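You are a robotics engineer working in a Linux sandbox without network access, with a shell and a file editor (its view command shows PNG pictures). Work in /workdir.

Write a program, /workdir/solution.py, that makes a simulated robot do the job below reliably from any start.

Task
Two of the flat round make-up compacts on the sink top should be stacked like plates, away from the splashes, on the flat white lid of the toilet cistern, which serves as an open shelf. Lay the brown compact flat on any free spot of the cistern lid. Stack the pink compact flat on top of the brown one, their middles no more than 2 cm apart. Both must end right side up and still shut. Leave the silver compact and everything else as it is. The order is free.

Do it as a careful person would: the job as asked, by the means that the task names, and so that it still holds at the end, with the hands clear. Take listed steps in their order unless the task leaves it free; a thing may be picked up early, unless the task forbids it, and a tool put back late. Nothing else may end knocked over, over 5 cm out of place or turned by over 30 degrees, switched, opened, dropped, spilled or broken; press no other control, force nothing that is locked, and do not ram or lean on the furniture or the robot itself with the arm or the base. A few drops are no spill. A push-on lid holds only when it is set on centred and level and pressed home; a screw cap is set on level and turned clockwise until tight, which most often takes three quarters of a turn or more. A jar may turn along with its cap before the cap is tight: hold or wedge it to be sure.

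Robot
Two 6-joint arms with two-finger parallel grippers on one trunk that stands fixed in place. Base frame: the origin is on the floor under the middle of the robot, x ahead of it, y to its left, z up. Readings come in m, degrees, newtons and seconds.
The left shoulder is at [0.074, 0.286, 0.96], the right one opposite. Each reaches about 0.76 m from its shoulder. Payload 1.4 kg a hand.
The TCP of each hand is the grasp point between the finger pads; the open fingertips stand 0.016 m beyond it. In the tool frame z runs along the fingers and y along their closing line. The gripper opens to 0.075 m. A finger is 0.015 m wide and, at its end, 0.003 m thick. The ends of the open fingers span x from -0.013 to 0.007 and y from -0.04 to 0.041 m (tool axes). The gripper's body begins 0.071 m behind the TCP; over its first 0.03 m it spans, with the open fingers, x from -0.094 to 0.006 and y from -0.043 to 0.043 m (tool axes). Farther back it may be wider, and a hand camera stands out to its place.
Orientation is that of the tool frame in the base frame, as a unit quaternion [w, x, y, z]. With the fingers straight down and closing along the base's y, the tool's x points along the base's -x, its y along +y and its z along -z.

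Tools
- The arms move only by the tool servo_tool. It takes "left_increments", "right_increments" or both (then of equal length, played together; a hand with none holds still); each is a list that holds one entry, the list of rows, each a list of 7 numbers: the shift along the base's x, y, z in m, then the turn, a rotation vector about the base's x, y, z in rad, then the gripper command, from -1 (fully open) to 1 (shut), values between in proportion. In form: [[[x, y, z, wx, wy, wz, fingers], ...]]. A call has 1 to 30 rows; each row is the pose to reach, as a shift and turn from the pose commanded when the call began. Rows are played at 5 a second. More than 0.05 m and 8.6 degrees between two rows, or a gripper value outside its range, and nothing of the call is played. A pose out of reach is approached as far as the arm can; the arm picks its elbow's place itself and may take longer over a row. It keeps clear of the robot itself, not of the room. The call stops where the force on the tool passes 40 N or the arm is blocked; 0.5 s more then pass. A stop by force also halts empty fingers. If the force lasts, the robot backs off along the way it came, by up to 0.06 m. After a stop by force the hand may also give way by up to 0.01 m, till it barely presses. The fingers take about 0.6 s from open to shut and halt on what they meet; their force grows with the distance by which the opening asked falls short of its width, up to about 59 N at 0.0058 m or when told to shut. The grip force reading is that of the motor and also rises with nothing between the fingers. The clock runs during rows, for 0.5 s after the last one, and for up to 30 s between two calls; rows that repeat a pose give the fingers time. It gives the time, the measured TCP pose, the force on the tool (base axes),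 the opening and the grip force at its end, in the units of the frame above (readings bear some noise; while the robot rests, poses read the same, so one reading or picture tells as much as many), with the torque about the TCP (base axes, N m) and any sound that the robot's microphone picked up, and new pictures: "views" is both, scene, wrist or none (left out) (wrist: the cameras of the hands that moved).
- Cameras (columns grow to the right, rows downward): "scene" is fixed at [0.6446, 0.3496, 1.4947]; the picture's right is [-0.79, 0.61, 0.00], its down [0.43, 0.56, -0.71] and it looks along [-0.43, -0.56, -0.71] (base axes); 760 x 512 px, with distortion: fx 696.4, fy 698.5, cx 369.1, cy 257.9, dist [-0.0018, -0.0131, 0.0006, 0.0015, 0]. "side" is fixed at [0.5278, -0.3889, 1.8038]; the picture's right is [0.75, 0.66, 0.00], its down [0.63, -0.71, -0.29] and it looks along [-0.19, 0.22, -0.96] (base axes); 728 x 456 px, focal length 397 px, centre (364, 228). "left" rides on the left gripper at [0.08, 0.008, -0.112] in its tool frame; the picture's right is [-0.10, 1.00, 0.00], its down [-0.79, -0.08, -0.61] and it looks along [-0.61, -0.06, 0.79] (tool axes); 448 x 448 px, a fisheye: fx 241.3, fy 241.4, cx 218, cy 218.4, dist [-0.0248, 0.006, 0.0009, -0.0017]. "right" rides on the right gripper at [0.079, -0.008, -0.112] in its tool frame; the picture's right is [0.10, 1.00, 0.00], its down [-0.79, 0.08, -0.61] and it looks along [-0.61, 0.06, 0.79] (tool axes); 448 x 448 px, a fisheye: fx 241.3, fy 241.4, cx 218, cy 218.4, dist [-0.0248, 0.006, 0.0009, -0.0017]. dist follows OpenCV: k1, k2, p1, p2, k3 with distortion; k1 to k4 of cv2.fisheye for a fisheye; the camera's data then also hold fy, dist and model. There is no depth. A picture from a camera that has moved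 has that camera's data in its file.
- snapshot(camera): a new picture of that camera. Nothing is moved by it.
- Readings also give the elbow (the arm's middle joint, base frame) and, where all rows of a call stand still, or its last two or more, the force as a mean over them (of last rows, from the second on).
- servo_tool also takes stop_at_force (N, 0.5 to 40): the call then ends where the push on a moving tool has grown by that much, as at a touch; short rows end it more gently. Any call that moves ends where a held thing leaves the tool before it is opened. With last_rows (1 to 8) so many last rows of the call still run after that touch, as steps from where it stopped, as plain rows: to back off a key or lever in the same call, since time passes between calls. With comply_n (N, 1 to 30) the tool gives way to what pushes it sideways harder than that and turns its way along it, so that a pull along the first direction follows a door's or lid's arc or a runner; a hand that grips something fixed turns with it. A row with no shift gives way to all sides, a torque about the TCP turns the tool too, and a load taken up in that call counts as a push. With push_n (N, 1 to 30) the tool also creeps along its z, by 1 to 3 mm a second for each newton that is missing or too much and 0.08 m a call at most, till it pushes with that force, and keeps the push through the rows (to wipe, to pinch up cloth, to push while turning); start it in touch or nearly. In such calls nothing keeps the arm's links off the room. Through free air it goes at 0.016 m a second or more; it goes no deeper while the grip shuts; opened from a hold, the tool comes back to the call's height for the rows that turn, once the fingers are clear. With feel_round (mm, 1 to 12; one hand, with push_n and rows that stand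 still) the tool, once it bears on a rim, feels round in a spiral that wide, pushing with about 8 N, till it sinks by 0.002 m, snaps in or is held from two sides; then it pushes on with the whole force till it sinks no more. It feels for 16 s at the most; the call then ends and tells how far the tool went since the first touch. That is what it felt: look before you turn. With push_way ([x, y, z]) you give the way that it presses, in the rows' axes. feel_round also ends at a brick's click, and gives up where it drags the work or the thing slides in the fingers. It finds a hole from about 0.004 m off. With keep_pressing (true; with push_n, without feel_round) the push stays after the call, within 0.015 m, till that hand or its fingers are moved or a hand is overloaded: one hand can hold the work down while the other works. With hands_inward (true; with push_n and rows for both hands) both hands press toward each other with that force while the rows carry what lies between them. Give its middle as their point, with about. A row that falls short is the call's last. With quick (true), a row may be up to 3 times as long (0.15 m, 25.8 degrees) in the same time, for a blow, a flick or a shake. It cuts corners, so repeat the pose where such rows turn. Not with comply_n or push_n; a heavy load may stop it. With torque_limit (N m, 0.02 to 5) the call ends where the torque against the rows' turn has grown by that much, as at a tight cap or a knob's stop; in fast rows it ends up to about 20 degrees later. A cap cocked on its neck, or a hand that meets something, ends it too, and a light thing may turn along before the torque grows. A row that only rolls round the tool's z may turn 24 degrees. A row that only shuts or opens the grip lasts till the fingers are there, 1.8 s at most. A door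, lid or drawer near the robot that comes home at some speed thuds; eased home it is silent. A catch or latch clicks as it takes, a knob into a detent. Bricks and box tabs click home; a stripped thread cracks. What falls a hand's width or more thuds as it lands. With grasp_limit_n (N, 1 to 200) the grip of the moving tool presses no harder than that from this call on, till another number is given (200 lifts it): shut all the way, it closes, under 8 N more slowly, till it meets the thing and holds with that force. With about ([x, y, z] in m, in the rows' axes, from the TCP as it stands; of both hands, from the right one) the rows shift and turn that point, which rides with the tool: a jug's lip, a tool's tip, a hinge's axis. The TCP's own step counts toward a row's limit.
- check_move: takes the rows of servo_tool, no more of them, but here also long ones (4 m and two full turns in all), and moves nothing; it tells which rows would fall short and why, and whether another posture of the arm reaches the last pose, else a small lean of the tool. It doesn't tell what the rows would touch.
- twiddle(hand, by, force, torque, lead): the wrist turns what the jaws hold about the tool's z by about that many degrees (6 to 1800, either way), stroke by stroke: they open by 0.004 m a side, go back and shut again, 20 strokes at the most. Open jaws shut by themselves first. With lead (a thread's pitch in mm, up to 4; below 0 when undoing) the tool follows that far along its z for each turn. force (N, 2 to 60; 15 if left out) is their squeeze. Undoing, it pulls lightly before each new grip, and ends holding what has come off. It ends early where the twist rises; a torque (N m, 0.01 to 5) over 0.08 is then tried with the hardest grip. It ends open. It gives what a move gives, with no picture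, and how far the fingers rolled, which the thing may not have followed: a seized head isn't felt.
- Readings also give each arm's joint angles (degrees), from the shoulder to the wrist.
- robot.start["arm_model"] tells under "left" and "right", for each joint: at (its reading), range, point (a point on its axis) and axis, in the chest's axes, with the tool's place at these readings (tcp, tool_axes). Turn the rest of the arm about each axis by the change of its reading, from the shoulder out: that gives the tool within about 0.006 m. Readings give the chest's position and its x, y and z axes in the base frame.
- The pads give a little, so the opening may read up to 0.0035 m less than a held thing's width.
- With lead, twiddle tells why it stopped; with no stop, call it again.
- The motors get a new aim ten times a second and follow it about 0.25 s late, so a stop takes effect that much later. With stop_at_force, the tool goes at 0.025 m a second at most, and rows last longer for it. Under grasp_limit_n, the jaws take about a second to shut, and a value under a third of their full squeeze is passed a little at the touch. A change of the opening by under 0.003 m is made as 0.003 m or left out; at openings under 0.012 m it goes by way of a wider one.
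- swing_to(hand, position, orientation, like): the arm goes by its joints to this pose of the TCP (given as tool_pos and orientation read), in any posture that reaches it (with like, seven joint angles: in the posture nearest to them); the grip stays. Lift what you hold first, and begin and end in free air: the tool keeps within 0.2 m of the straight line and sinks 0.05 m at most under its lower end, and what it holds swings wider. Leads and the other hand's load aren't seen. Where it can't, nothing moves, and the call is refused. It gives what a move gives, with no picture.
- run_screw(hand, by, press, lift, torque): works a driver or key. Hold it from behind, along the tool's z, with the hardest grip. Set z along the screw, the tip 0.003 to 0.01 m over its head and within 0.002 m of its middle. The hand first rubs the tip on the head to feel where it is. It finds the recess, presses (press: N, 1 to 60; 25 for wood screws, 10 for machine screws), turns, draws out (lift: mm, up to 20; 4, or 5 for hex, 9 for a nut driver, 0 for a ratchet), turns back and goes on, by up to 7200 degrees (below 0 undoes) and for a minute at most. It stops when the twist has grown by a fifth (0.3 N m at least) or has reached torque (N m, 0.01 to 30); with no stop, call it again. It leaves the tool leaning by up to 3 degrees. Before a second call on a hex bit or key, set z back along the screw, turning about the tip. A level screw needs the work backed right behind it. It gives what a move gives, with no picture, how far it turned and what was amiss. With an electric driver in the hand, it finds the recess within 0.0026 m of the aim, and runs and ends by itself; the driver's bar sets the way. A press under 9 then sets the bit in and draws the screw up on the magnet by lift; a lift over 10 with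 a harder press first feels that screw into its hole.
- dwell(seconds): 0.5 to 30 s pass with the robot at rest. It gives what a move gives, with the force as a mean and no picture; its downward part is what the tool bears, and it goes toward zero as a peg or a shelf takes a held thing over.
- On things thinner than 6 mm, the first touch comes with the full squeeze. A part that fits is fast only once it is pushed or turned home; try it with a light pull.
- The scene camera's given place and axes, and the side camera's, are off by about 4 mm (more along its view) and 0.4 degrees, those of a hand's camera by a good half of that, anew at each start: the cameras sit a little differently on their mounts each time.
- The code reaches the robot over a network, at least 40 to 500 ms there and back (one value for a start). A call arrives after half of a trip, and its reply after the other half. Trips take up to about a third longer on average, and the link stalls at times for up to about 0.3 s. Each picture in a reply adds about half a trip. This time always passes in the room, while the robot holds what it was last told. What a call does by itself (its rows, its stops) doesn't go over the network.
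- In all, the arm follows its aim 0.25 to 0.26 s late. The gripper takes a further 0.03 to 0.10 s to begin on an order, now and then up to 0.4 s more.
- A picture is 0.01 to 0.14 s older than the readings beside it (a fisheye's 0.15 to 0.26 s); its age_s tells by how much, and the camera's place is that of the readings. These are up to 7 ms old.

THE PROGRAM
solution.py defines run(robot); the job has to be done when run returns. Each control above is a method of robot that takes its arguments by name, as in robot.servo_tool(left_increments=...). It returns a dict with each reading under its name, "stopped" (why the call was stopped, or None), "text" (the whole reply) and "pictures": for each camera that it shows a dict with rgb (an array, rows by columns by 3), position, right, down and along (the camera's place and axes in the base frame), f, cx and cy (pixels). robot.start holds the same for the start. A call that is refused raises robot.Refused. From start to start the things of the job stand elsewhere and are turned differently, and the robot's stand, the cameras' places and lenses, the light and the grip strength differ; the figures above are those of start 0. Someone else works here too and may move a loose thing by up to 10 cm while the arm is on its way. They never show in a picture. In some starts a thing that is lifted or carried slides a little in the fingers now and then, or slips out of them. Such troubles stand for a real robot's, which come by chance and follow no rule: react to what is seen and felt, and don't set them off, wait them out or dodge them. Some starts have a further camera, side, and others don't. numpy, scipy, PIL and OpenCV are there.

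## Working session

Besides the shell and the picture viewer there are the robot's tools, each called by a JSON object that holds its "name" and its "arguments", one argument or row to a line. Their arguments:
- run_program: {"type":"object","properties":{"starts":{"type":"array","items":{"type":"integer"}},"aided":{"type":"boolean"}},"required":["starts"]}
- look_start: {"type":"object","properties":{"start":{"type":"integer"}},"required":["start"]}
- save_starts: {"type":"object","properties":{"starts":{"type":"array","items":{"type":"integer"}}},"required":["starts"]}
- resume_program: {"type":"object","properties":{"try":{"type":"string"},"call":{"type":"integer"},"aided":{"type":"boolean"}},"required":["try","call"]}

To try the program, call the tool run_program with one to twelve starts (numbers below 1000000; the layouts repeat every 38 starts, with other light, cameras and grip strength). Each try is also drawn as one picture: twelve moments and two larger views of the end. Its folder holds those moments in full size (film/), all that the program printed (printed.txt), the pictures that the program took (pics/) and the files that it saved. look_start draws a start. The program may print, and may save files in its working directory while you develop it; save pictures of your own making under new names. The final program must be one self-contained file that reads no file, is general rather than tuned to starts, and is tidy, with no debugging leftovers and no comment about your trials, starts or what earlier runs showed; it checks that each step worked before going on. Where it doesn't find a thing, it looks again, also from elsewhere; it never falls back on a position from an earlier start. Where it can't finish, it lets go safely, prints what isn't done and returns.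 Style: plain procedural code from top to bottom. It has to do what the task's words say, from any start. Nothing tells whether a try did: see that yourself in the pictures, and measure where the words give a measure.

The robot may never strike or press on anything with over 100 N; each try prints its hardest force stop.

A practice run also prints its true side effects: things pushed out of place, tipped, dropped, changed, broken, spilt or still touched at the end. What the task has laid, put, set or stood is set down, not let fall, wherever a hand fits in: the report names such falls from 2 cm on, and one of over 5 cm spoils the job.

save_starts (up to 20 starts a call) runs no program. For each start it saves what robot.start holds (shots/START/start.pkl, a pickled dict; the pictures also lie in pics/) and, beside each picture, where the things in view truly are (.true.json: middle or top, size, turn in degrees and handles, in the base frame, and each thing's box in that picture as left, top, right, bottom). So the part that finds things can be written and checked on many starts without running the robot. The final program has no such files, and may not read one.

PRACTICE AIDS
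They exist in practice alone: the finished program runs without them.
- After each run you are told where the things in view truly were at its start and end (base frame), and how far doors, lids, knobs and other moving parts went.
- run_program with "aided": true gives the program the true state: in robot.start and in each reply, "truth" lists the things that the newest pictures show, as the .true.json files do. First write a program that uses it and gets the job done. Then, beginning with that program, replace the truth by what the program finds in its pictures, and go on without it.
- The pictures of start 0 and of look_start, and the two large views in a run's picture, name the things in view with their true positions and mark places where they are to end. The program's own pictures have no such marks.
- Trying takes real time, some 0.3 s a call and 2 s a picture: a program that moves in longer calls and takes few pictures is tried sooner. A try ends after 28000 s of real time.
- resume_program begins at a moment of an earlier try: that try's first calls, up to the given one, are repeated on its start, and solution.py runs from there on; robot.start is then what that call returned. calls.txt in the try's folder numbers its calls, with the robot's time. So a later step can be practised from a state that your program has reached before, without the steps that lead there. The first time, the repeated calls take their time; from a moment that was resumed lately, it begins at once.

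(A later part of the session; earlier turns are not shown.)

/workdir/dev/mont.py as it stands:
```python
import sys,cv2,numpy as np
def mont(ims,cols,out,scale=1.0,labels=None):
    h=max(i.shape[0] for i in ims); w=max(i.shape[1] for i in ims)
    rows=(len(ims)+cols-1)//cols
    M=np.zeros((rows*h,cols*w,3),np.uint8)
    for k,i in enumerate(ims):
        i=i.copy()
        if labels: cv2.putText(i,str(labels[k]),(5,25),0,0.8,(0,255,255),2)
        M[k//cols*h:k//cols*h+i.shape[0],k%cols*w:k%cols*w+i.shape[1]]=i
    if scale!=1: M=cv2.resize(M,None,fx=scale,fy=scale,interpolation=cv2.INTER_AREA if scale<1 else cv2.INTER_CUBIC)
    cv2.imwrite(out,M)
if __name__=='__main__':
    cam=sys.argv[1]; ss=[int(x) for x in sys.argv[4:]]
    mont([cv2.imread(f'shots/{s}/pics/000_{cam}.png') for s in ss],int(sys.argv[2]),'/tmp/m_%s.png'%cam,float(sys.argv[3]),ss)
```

```bash
cd /workdir && for s in 1 3 5 6 7 8 9 10; do echo "== $s"; grep -E "^ *[0-9.]+ (off|held|seat|down|final|TROUBLE|advance|plan)" runs/008_start$s/log.txt | cut -c1-130; done | head -220
```

```text
== 1
   3.8 advance brown [0.4113 0.0166 0.8439] right {'left': 0.0, 'right': 0.0}
   8.9 off [-8.5  6.9 14.8] tips [100.4 103.2]
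   8.9 plan [40. 44.] 0.0
  12.7 off [ 2.3  2.9 -4.7] tips [41.6 40.6]
  15.1 off [ 1.4 -2.8 -0.1] tips [21.2 20.5]
  19.7 off [ 4.  0. -1.] tips [1.8 2.3]
  24.8 held [ 9.5 -0.3 16.2] [44.7  0.2]
  29.4 held [ 9.2  0.2 16.1] [45.1  0.4]
  32.2 held [ 9.4  0.5 16. ] [45.3  0.2]
  44.7 advance pink [ 0.5721 -0.0054  0.844 ] right {'left': 0.0, 'right': 0.0}
  52.2 off [ 6.5  2.1 17.9] tips [103.4 105.9]
  52.2 plan [25. 44.] 0.0
  54.9 off [-9.9  5.2 -7.9] tips [38.6 38.6]
  57.2 off [ 4.3 -0.3  1.6] tips [22.2 22.6]
  59.6 off [-2.   1.7 -0.2] tips [2.5 3.1]
  64.8 held [ 8.6 -0.5 17.6] [44.2  0.1]
  69.6 held [ 8.  -0.1 17.7] [44.2 -0.2]
  72.4 held [ 7.9  0.  18.3] [44.3  0.2]
  72.4 seat 2.7652 51.6495
  74.7 held [ 7.8  0.3 18.8] [44.3 -0.2]
  74.7 seat 2.4558 14.0352
  80.8 down [9.8239 2.8123]
  86.4 final seat [7.9238 2.1112] [16.3237 24.3428]
== 3
   3.3 advance brown [0.3627 0.0328 0.844 ] right {'left': 0.0, 'right': 0.0}
   8.5 off [-5.   9.4  9.2] tips [92.  95.5]
   8.5 plan [-25.  44.] 0.0
  12.3 off [ 0.6 -3.3 -6.8] tips [39.7 38.9]
  17.1 off [-0.3  0.5  1.2] tips [22.  22.5]
  19.5 off [0.6 0.9 0.2] tips [3.  3.3]
  24.7 held [ 7.3  0.2 16.3] [44.1 -0.9]
  29.6 held [ 9.1  0.1 20.9] [43.  -0.1]
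  32.6 held [ 9.3 -0.  20.5] [43.1 -0.3]
  51.0 advance pink [0.556  0.0182 0.8442] right {'left': 0.0, 'right': 0.0}
  55.6 off [-10.2  11.5   0.2] tips [91.2 91.4]
  55.6 plan [30. 44.] 0.0
  58.4 off [0.  3.  7.3] tips [52.6 52.4]
  60.8 off [1.1 5.4 0.4] tips [21.2 21.3]
  63.2 off [-1.7  0.3 -0.7] tips [2.3 2.2]
  68.4 held [ 8.3  0.3 18.1] [44.1 -0.2]
  73.4 held [ 8.9 -0.3 16.6] [44.4 -0.2]
  76.3 held [ 8.6  0.1 17.8] [44.2 -0.1]
  76.3 seat 1.3021 53.2051
  78.6 held [ 8.   0.3 18.1] [44.3 -0.2]
  78.6 seat 25.3232 27.6641
  81.8 held [ 8.2  0.3 18.3] [44.1 -0.2]
  81.8 seat 26.5654 12.5288
  84.5 held [ 8.6  0.2 17.8] [44.5 -0. ]
  84.5 seat 2.7787 32.3143
  87.9 held [ 8.1  0.5 18.4] [44.4 -0.1]
  87.9 seat 2.4843 16.8363
  93.0 down [5.988 1.387]
  98.5 final seat [ 1.8677 -0.2622] [0.3751 4.4874]
== 5
   4.6 advance brown [ 0.409  -0.0225  0.8439] right {'left': 0.0, 'right': 0.0}
  10.0 off [ -3.2 -10.    7.3] tips [95.6 92.3]
  10.0 plan [40. 44.] 0.0
  13.1 off [-3.6 -0.5 -1.7] tips [44.4 43.8]
  15.9 off [1.5 2.2 0.4] tips [21.1 21.6]
  18.7 off [ 0.1  2.6 -0.7] tips [2.1 2.4]
  24.2 held [ 8.7 -0.2 18.9] [44.1 -0. ]
  28.8 held [ 8.5  0.2 18.7] [44.8 -0.4]
  32.1 held [ 8.2 -0.1 19.3] [44.8 -0.5]
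  45.3 advance pink [ 0.6465 -0.0281  0.8439] right {'left': 0.0, 'right': np.float64(4.860292599051519e-05)}
  54.0 off [  2.9 -10.4  11.7] tips [100.3  97.2]
  54.0 plan [40. 46.] 0.0
  57.0 off [-6.4  3.  -6.7] tips [39.  38.8]
  59.6 off [2.7 1.3 0.6] tips [20.9 20.6]
  63.6 off [-0.   2.1 -1.5] tips [1.2 1.8]
  68.9 held [ 7.7 -0.4 17.7] [45.7  0.3]
  74.1 held [ 8.1  0.  16.8] [46.8  0.1]
  77.0 held [ 8.1  0.1 17.3] [47.   0.1]
  77.0 seat 2.7614 53.0133
  79.5 held [ 7.7  0.2 18.1] [46.9  0.3]
  79.5 seat 2.4428 14.5277
  84.8 down [8.4585 0.5419]
  90.8 final seat [2.2296 0.4719] [2.0175 4.4573]
== 6
   4.0 advance brown [0.5174 0.0319 0.8439] right {'left': 0.0, 'right': 0.0}
   9.3 off [ 6.7 -4.5  5.2] tips [94.2 92. ]
   9.3 plan [-15.  44.] 0.0
  11.9 off [-1.4  2.  -0.1] tips [45.5 45.3]
  14.6 off [-0.7 -0.  -2.8] tips [18.8 18.2]
  17.4 off [ 0.   0.6 -0.9] tips [2.4 1.8]
  22.9 held [ 7.9  0.  17.3] [44.4 -0.4]
  27.7 held [ 7.8 -0.  17.6] [44.5 -0.5]
  32.3 held [ 8.1 -0.3 18. ] [44.3 -0.5]
  44.0 advance pink [0.6256 0.0307 0.8439] right {'left': 0.0, 'right': 0.0}
  52.2 off [ -1.1 -11.5   0.8] tips [90. 87.]
  52.2 plan [30. 46.] 0.0
  55.2 off [-2.3 -1.  -6.6] tips [38.7 38.2]
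  58.0 off [3.5 1.3 2.8] tips [22.8 23.3]
  60.9 off [1.5 1.7 0.9] tips [3.6 4.3]
  66.4 held [10.6  0.2 17.4] [46.   0.4]
  71.4 held [11.4 -0.1 17.1] [47.   0.3]
  75.6 held [10.9 -0.2 17.6] [47.   0.6]
  75.6 seat 1.5483 48.3728
  78.1 held [10.5  0.1 18.1] [47.2  0.3]
  78.1 seat 4.968 16.5981
  83.3 down [8.3875 0.3846]
  89.5 final seat [5.7177 1.436 ] [ 3.8219 10.0217]
== 7
   3.7 advance brown [ 0.4602 -0.0357  0.8439] right {'left': 0.0, 'right': 0.0}
   9.0 off [-10.4   7.5   3.5] tips [95.3 93.8]
   9.0 plan [35. 44.] 0.0
  12.1 off [ 2.  -0.2 -6.8] tips [39.4 39. ]
  15.0 off [-1.7  0.2  0.9] tips [21.8 22. ]
  17.9 off [ 1.5 -0.6  0.5] tips [3.3 3.7]
  23.6 held [ 9.4 -0.  18.9] [44.  0.]
  28.6 held [ 9.3  0.2 18.1] [44.4  0.2]
  31.9 held [ 9.   0.5 18.7] [44.6  0. ]
  45.8 advance pink [ 0.6498 -0.0551  0.844 ] right {'left': 0.0, 'right': 0.0}
  53.8 off [-13.4  -5.5  -2. ] tips [90.6 88.3]
  53.8 plan [10. 44.] 0.0
  56.9 off [ 0.1  2.9 -1. ] tips [44.9 45.3]
  59.6 off [1.1 7.9 1.5] tips [21.9 22.6]
  63.7 off [-2.4 -0.2 -2. ] tips [0.9 1. ]
  69.1 held [ 5.8  0.1 18.3] [43.4 -0.7]
  74.4 held [ 5.9  0.2 18.6] [44.8 -0.8]
  78.7 held [ 5.8  0.2 18.5] [44.8 -0.8]
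  78.7 seat 1.0105 49.8589
  81.2 held [ 5.7  0.6 18.7] [44.8 -0.7]
  81.2 seat 1.1895 16.1822
  86.7 down [9.5483 2.0134]
  92.8 final seat [7.5219 2.1052] [3.7813 6.7482]
== 8
   4.3 advance brown [ 0.3788 -0.0871  0.844 ] right {'left': 0.0, 'right': 0.0}
   9.8 off [-10.4  -5.9   0.1] tips [89.9 91.9]
   9.8 plan [35. 44.] 0.0
  13.0 off [ 0.2  4.  -0.3] tips [45.2 45.5]
  16.0 off [ 1.2  3.  -0.7] tips [20.1 20.3]
  20.4 off [ 3.7 -1.7  0.9] tips [4.2 3.5]
  26.3 held [10.1  0.2 18.7] [44.5 -0.5]
  31.0 held [12.   0.3 20.6] [41.7 -0.1]
  34.3 held [11.9  0.  20.5] [41.7  0. ]
  48.4 advance pink [ 0.5326 -0.0954  0.8439] right {'left': 0.0, 'right': 0.0}
  57.2 off [ -7.1 -12.8   5.5] tips [95.2 97.7]
  57.2 plan [40. 44.] 0.0
  60.2 off [ 1.7  1.5 -6.2] tips [39.1 39.8]
  63.0 off [ 0.7  2.2 -0.2] tips [21.1 20.2]
  65.9 off [-1.5  0.4 -0.8] tips [2.1 2.3]
  71.6 held [ 6.7 -0.5 19.3] [43.3  0.1]
  76.7 held [ 6.9 -0.  19.5] [43.9 -0.2]
  79.9 held [ 6.3  0.3 20. ] [44.1 -0.1]
  79.9 seat 0.8515 52.0156
  82.6 held [ 6.3  0.7 19.8] [44.1 -0.2]
  82.6 seat 1.5723 16.3738
  89.5 down [13.2686  2.4759]
  95.5 final seat [10.5566  2.3062] [6.3748 6.8627]
== 9
   4.0 advance brown [0.4557 0.006  0.844 ] right {'left': 0.0, 'right': 0.0}
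   9.5 off [-19.5  -7.1 -15.3] tips [78.5 82.8]
   9.5 plan [40. 44.] 0.0
  12.5 off [-0.6  3.1 -6.7] tips [39.4 39.7]
  15.2 off [2.6 1.7 2. ] tips [22.7 23. ]
  20.6 off [ 5.5 -0.1  2.2] tips [5.3 5.1]
  25.9 held [12.3  0.1 17.7] [44.3 -0.3]
  30.8 held [11.8  0.2 17.4] [44.1  0.2]
  35.5 held [11.8  0.7 17.3] [44.3  0.1]
  47.3 advance pink [0.6593 0.0034 0.844 ] right {'left': np.float64(0.00014185293854385161), 'right': 0.0}
  55.4 off [ -8.8  -5.2 -17.2] tips [68.  72.7]
  55.4 plan [25. 48.] 0.0
  58.3 off [ 0.3  2.8 -3.3] tips [39.6 39.9]
  61.0 off [4.7 4.5 4.9] tips [24.3 24.4]
  63.8 off [-0.  -1.2  0.5] tips [3.6 3.3]
  69.0 held [ 8.6  0.2 19.3] [47.2 -0.6]
  74.8 held [ 9.5  0.5 18.4] [48.7 -0.6]
  79.0 held [ 8.7  0.7 19.4] [48.6 -0.4]
  79.0 seat 0.6125 48.1283
  81.7 held [ 8.1  0.7 20.2] [48.9 -0.5]
  81.7 seat 5.0839 16.4013
  87.1 down [8.4165 1.2388]
  93.1 final seat [8.1046 3.0628] [0.5651 8.8727]
== 10
   4.4 advance brown [0.495  0.0222 0.844 ] right {'left': 0.0, 'right': 0.0}
   9.7 off [-3.  11.6 12.1] tips [99.5 97.2]
   9.7 plan [35. 44.] 0.0
  12.5 off [-4.7 -0.7 -9.9] tips [35.3 37.1]
  15.4 off [ 0.5 -3.7  0.3] tips [20.7 21.5]
  18.0 off [ 4.5  1.9 -3. ] tips [-0.7  0.7]
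  23.3 held [ 6.7 -0.1 18.4] [43.8 -0.3]
  27.7 held [ 7.7 -0.7 17.4] [44.   0.2]
  31.0 held [ 6.7 -0.  18.1] [43.8 -0.2]
  44.2 advance pink [0.6294 0.0424 0.844 ] right {'left': 0.0, 'right': 0.0}
  53.0 off [ 3.5  8.3 18.4] tips [97.2 96.6]
  53.0 plan [40. 50.] 0.0
  55.8 off [-6.7  1.3 -8.8] tips [33.1 33.3]
  58.5 off [ 1.7 -0.4  0.8] tips [19.7 19.8]
  62.3 off [-1.4 -0.9 -1.9] tips [1.  1.3]
  67.4 held [ 7.5 -0.1 16.8] [49.2 -0. ]
  72.7 held [ 8.  -0.1 15.7] [47.5 -0.1]
  76.8 held [ 7.2 -0.2 17.2] [47.4 -0. ]
  76.8 seat 0.6866 45.9495
  79.2 held [ 6.5  0.2 18.4] [47.6 -0.2]
  79.2 seat 2.7043 16.5905
  84.4 down [7.2575 0.7516]
  90.5 final seat [2.9897 1.0136] [ 6.4636 10.274 ]
```

```bash
cd /workdir; ls runs/008_start1; tail -32 runs/008_start8/log.txt | cut -c1-170; cat dev/rv.py
```

```text
calls.txt
film
film.png
log.pkl
log.txt
looks.pkl
pics
printed.txt
solution.py
  71.6 look pink [ 0.5279 -0.086   0.8646] [-0.1  1.4] q 0.95 text 3.0 2.2 shade [0.46 0.08 5.07] 2
  71.6 held [ 6.7 -0.5 19.3] [43.3  0.1]
  75.7   [40] right [ 0.3894 -0.3168  0.9092] F [2.8 1.3 1.2] w 0.0684 32.3 
  76.7   [41] right [ 0.3894 -0.3169  0.9092] F [2.7 1.2 0.1] w 0.0684 32.3 
  76.7 look pink [ 0.3959 -0.3219  0.8902] [2.5 2.4] q 0.93 text 123.0 1.9 shade [0.3  0.03 4.87] 2
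  76.7 held [ 6.9 -0.  19.5] [43.9 -0.2]
  79.0   [42] right [ 0.3857 -0.3214  0.8278] F [-0.3  1.   2.4] w 0.0684 32.0 
  79.9   [43] right [ 0.3856 -0.3214  0.8278] F [0.  0.5 1.2] w 0.0684 32.2 
  79.9 look pink [ 0.393  -0.3265  0.8089] [2.4 1.8] q 0.9 text 120.0 2.0 shade [0.32 0.03 4.88] 2
  79.9 held [ 6.3  0.3 20. ] [44.1 -0.1]
  79.9 look brown [ 0.3896 -0.3295  0.7395] [2.6 1.8] q 0.94 text 45.0 4.0 shade [0.36 0.24 4.27] 2
  79.9 seat 0.8515 52.0156
  81.7   [44] right [ 0.385  -0.3242  0.793 ] F [0.4 1.1 2.2] w 0.0684 32.7 
  82.6   [45] right [ 0.3849 -0.3242  0.793 ] F [0.3 1.8 2.5] w 0.0684 32.3 
  82.6 look pink [ 0.3925 -0.3288  0.7741] [2.2 1.3] q 0.89 text 120.0 1.9 shade [0.33 0.03 4.82] 2
  82.6 held [ 6.3  0.7 19.8] [44.1 -0.2]
  82.6 look brown [ 0.3897 -0.3283  0.7403] [3.6 1.7] q 0.84 text 45.0 2.6 shade [0.39 0.13 3.72] 8
  82.6 seat 1.5723 16.3738
  84.3   [46] right [ 0.3805 -0.3238  0.7797] F [-1.   0.2  1.2] w 0.0684 32.1 
  85.6   [47] right [ 0.3852 -0.3224  0.7824] F [-2.  -1.1  0.9] w 0.0684 32.4 
  87.5   [48] right [ 0.3946 -0.323   0.7781] F [-1.5  0.6  5.5] w 0.0684 32.3 
  89.5   [49] right [ 0.3963 -0.3232  0.7781] F [-1.7 -0.7  5.7] w 0.0684 32.3 
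  89.5 down [13.2686  2.4759]
  91.8   [50] right [ 0.3942 -0.3229  0.7745] F [0.1 0.  2.3] w 0.0749 0.0 
  94.6   [51] right [ 0.3617 -0.3065  0.8375] F [ 0.9 -1.2 -2.3] w 0.0749 0.0 
  95.5   [52] right [ 0.3618 -0.3065  0.8375] F [-0.3 -1.  -2.5] w 0.0749 0.0 
  95.5 look pink [ 0.4015 -0.3286  0.7595] [3.2 1.4] q 0.94 text 117.0 3.3 shade [0.45 0.04 5.05] 2
  95.5 look brown [ 0.3937 -0.3286  0.7355] [3.5 1.2] q 0.8 text 0.0 0.0 shade [0. 0. 0.] 4
  95.5 final seat [10.5566  2.3062] [6.3748 6.8627]
  96.7   [53] left [0.2765 0.2995 1.034 ] F [3.4 0.1 1.1] w 0.0749 0.0 
  99.2   [54] right [ 0.3613 -0.3061  0.9589] F [-0.2 -1.1 -1.6] w 0.0749 0.0 
 101.8   [55] right [ 0.3136 -0.2275  1.0403] F [ 0.7 -0.4  0.3] w 0.0749 0.1 
import sys,pickle,numpy as np,cv2
sys.path.insert(0,'/workdir/dev'); sys.path.insert(0,'/workdir')
from mont import mont
import solution as S
_c={}
def L(run):
    if run not in _c:
        _c.clear()
        a=pickle.load(open(f'/workdir/runs/{run}/log.pkl','rb'))
        _c[run]=(a,{h:S.measure_mount(a[0],h)[0] for h in ('left','right')})
    return _c[run]
def at_t(run,t,hand='right'):
    a,m=L(run); c=[r for r in a if hand in r.get('pictures',{})]
    r=min(c,key=lambda r:abs(r['t']-t)); return S.hand_view(r,hand,m[hand]),r
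def crop(cam,box=(110,90,330,310),z=2,fits=(),gamma=0.8):
    im=np.ascontiguousarray(cam['rgb'][box[1]:box[3],box[0]:box[2],::-1])
    im=(255*(cv2.resize(im,None,fx=z,fy=z,interpolation=cv2.INTER_CUBIC)/255.)**gamma).astype(np.uint8)
    for f in fits:
        if f is None: continue
        p=S.outline(cam,f['foot'],f['normal'],S.compass(90))[0]
        for q in (p-box[:2]+.5)*z: cv2.circle(im,tuple(np.round(q).astype(int)),1,(0,255,0),-1)
    return np.ascontiguousarray(im[::-1,::-1])
if __name__=='__main__':
    ims=[];lab=[]
    for a in sys.argv[2:]:
        run,ts=a.split(':')
        for t in ts.split(','):
            h='left' if t[0]=='L' else 'right'
            ims.append(crop(at_t(run,float(t.lstrip('L')),h)[0],(100,60,340,300),1.5)); lab.append(run[-8:]+' '+t)
    mont(ims,int(sys.argv[1]),'/tmp/m.png',1,lab)
```

```bash
cd /workdir && for s in 1 3 5 6 7 8 9 10; do echo "== $s"; grep -B8 -A2 " down " runs/008_start$s/log.txt | grep -vE "held|look" | cut -c1-110; done; cat runs/008_start8/calls.txt | sed -n 40,56p | cut -c1-250
```

```text
== 1
  74.7 seat 2.4558 14.0352
  76.1   [48] right [ 0.4309 -0.2764  0.7757] F [-2.8 -0.3  1. ] w 0.067 27.5 
  77.3   [49] right [ 0.4347 -0.2748  0.7756] F [-2.9 -0.5  0.5] w 0.067 27.8 
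  79.0   [50] right [ 0.4406 -0.2755  0.7735] F [-3.4 -1.   4.5] w 0.067 27.3 
  80.8   [51] right [ 0.4427 -0.2763  0.7732] F [-4.2 -0.9  6.3] w 0.067 27.4 
  80.8 down [9.8239 2.8123]
  82.9   [52] right [ 0.4401 -0.2754  0.7671] F [-0.5 -0.5  1.4] w 0.075 0.0 
  85.7   [53] right [ 0.411  -0.2617  0.8331] F [-0.4 -1.4 -2.7] w 0.075 0.1 
== 3
  87.9   [56] right [ 0.3745 -0.2499  0.7923] F [ 1.  -0.1  1.4] w 0.0673 30.8 
  87.9 seat 2.4843 16.8363
  89.4   [57] right [ 0.3696 -0.251   0.7811] F [-1.8  0.2  1.8] w 0.0673 30.4 
  91.2   [58] right [ 0.3755 -0.2503  0.7767] F [-1.3  0.9  5.5] w 0.0673 30.4 
  93.0   [59] right [ 0.3767 -0.2503  0.7766] F [-1.1 -0.1  6.1] w 0.0673 30.6 
  93.0 down [5.988 1.387]
  95.1   [60] right [ 0.3751 -0.2504  0.7735] F [-0.9  0.6  2.9] w 0.075 0.0 
  97.7   [61] right [ 0.3434 -0.2371  0.8366] F [ 0.8 -1.8 -1.8] w 0.075 0.1 
== 5
  79.5   [45] right [ 0.4449 -0.2729  0.7849] F [-0.2  0.9  1.3] w 0.0689 27.0 
  79.5 seat 2.4428 14.5277
  81.0   [46] right [ 0.4397 -0.2741  0.7749] F [-2.   0.8  1.3] w 0.0689 27.2 
  82.9   [47] right [ 0.4474 -0.2729  0.7709] F [-1.5  0.   5.2] w 0.0689 27.0 
  84.8   [48] right [ 0.4495 -0.2736  0.7704] F [-1.1 -0.2  5.8] w 0.0689 27.2 
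  84.8 down [8.4585 0.5419]
  87.0   [49] right [ 0.4453 -0.2742  0.7634] F [-1.1  0.4  1.4] w 0.0749 0.0 
  89.9   [50] right [ 0.4169 -0.2597  0.8301] F [-0.7 -1.4 -2.6] w 0.0749 0.0 
== 6
  78.1   [45] right [ 0.4896 -0.2352  0.7969] F [ 0.2 -0.6  1.4] w 0.0683 28.3 
  78.1 seat 4.968 16.5981
  79.6   [46] right [ 0.4835 -0.2353  0.7853] F [-2.2 -0.8  1.1] w 0.0683 27.1 
  81.5   [47] right [ 0.4904 -0.2341  0.7809] F [-2.7 -0.7  5.2] w 0.0683 27.4 
  83.3   [48] right [ 0.4923 -0.2344  0.7805] F [-1.4  0.   5.5] w 0.0683 27.4 
  83.3 down [8.3875 0.3846]
  86.0   [49] right [ 0.4926 -0.2346  0.7814] F [-0.4 -0.8  0.6] w 0.075 0.1 
  88.7   [50] right [ 0.4594 -0.2201  0.833 ] F [ 3.1  0.6 -1.3] w 0.075 0.0 
== 7
  81.2   [46] right [ 0.4795 -0.3137  0.7935] F [0.5 0.7 1.2] w 0.0676 27.1 
  81.2 seat 1.1895 16.1822
  82.8   [47] right [ 0.4797 -0.3146  0.7822] F [-0.8  1.   1.5] w 0.0676 26.1 
  84.8   [48] right [ 0.4844 -0.3153  0.7787] F [-1.   1.5  4.3] w 0.0676 26.3 
  86.7   [49] right [ 0.4873 -0.316   0.7787] F [-2.7 -0.4  5.8] w 0.0676 25.9 
  86.7 down [9.5483 2.0134]
  89.2   [50] right [ 0.4882 -0.3158  0.7796] F [1.1 0.1 1. ] w 0.075 0.1 
  91.9   [51] right [ 0.4547 -0.3026  0.8325] F [ 3.4 -0.7 -2.3] w 0.075 0.0 
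== 8
  82.6 seat 1.5723 16.3738
  84.3   [46] right [ 0.3805 -0.3238  0.7797] F [-1.   0.2  1.2] w 0.0684 32.1 
  85.6   [47] right [ 0.3852 -0.3224  0.7824] F [-2.  -1.1  0.9] w 0.0684 32.4 
  87.5   [48] right [ 0.3946 -0.323   0.7781] F [-1.5  0.6  5.5] w 0.0684 32.3 
  89.5   [49] right [ 0.3963 -0.3232  0.7781] F [-1.7 -0.7  5.7] w 0.0684 32.3 
  89.5 down [13.2686  2.4759]
  91.8   [50] right [ 0.3942 -0.3229  0.7745] F [0.1 0.  2.3] w 0.0749 0.0 
  94.6   [51] right [ 0.3617 -0.3065  0.8375] F [ 0.9 -1.2 -2.3] w 0.0749 0.0 
== 9
  81.7   [47] right [ 0.4381 -0.2615  0.805 ] F [0.1 0.4 1.7] w 0.0689 27.8 
  81.7 seat 5.0839 16.4013
  83.3   [48] right [ 0.4337 -0.2621  0.7939] F [-0.5 -0.9  1.6] w 0.0689 27.7 
  85.2   [49] right [ 0.4381 -0.2626  0.7898] F [-0.8  0.2  4.5] w 0.0689 27.0 
  87.1   [50] right [ 0.4408 -0.2629  0.7896] F [-2.3  0.   6.2] w 0.0689 27.1 
  87.1 down [8.4165 1.2388]
  89.4   [51] right [ 0.4391 -0.2626  0.7859] F [-1.1 -1.1  3.7] w 0.075 0.1 
  92.2   [52] right [ 0.4072 -0.249   0.8467] F [ 1.2 -0.9 -1.9] w 0.075 0.0 
== 10
  79.2   [46] right [ 0.4801 -0.2242  0.7879] F [-0.2  1.8  1. ] w 0.0688 27.8 
  79.2 seat 2.7043 16.5905
  80.7   [47] right [ 0.4767 -0.2247  0.7754] F [ 0.9  1.  -0.2] w 0.0688 27.5 
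  82.5   [48] right [ 0.4823 -0.2247  0.7719] F [-2.3  0.6  4.8] w 0.0688 27.8 
  84.4   [49] right [ 0.4831 -0.2246  0.7716] F [-2.7 -0.3  5.4] w 0.0688 27.8 
  84.4 down [7.2575 0.7516]
  86.7   [50] right [ 0.4803 -0.2245  0.7638] F [-1.   0.6  2.7] w 0.0749 0.1 
  89.7   [51] right [ 0.4522 -0.2112  0.8315] F [ 1.5 -0.1 -1.8] w 0.0749 0.1 
40 75.7 s servo_tool
41 76.7 s servo_tool
42 79.0 s servo_tool
43 79.9 s servo_tool
44 81.7 s servo_tool
45 82.6 s servo_tool
46 84.3 s servo_tool
47 85.6 s servo_tool
48 87.5 s servo_tool
49 89.5 s servo_tool
50 91.8 s servo_tool
51 94.6 s servo_tool
52 95.5 s servo_tool
53 96.7 s servo_tool
54 99.2 s servo_tool
55 101.8 s servo_tool
```

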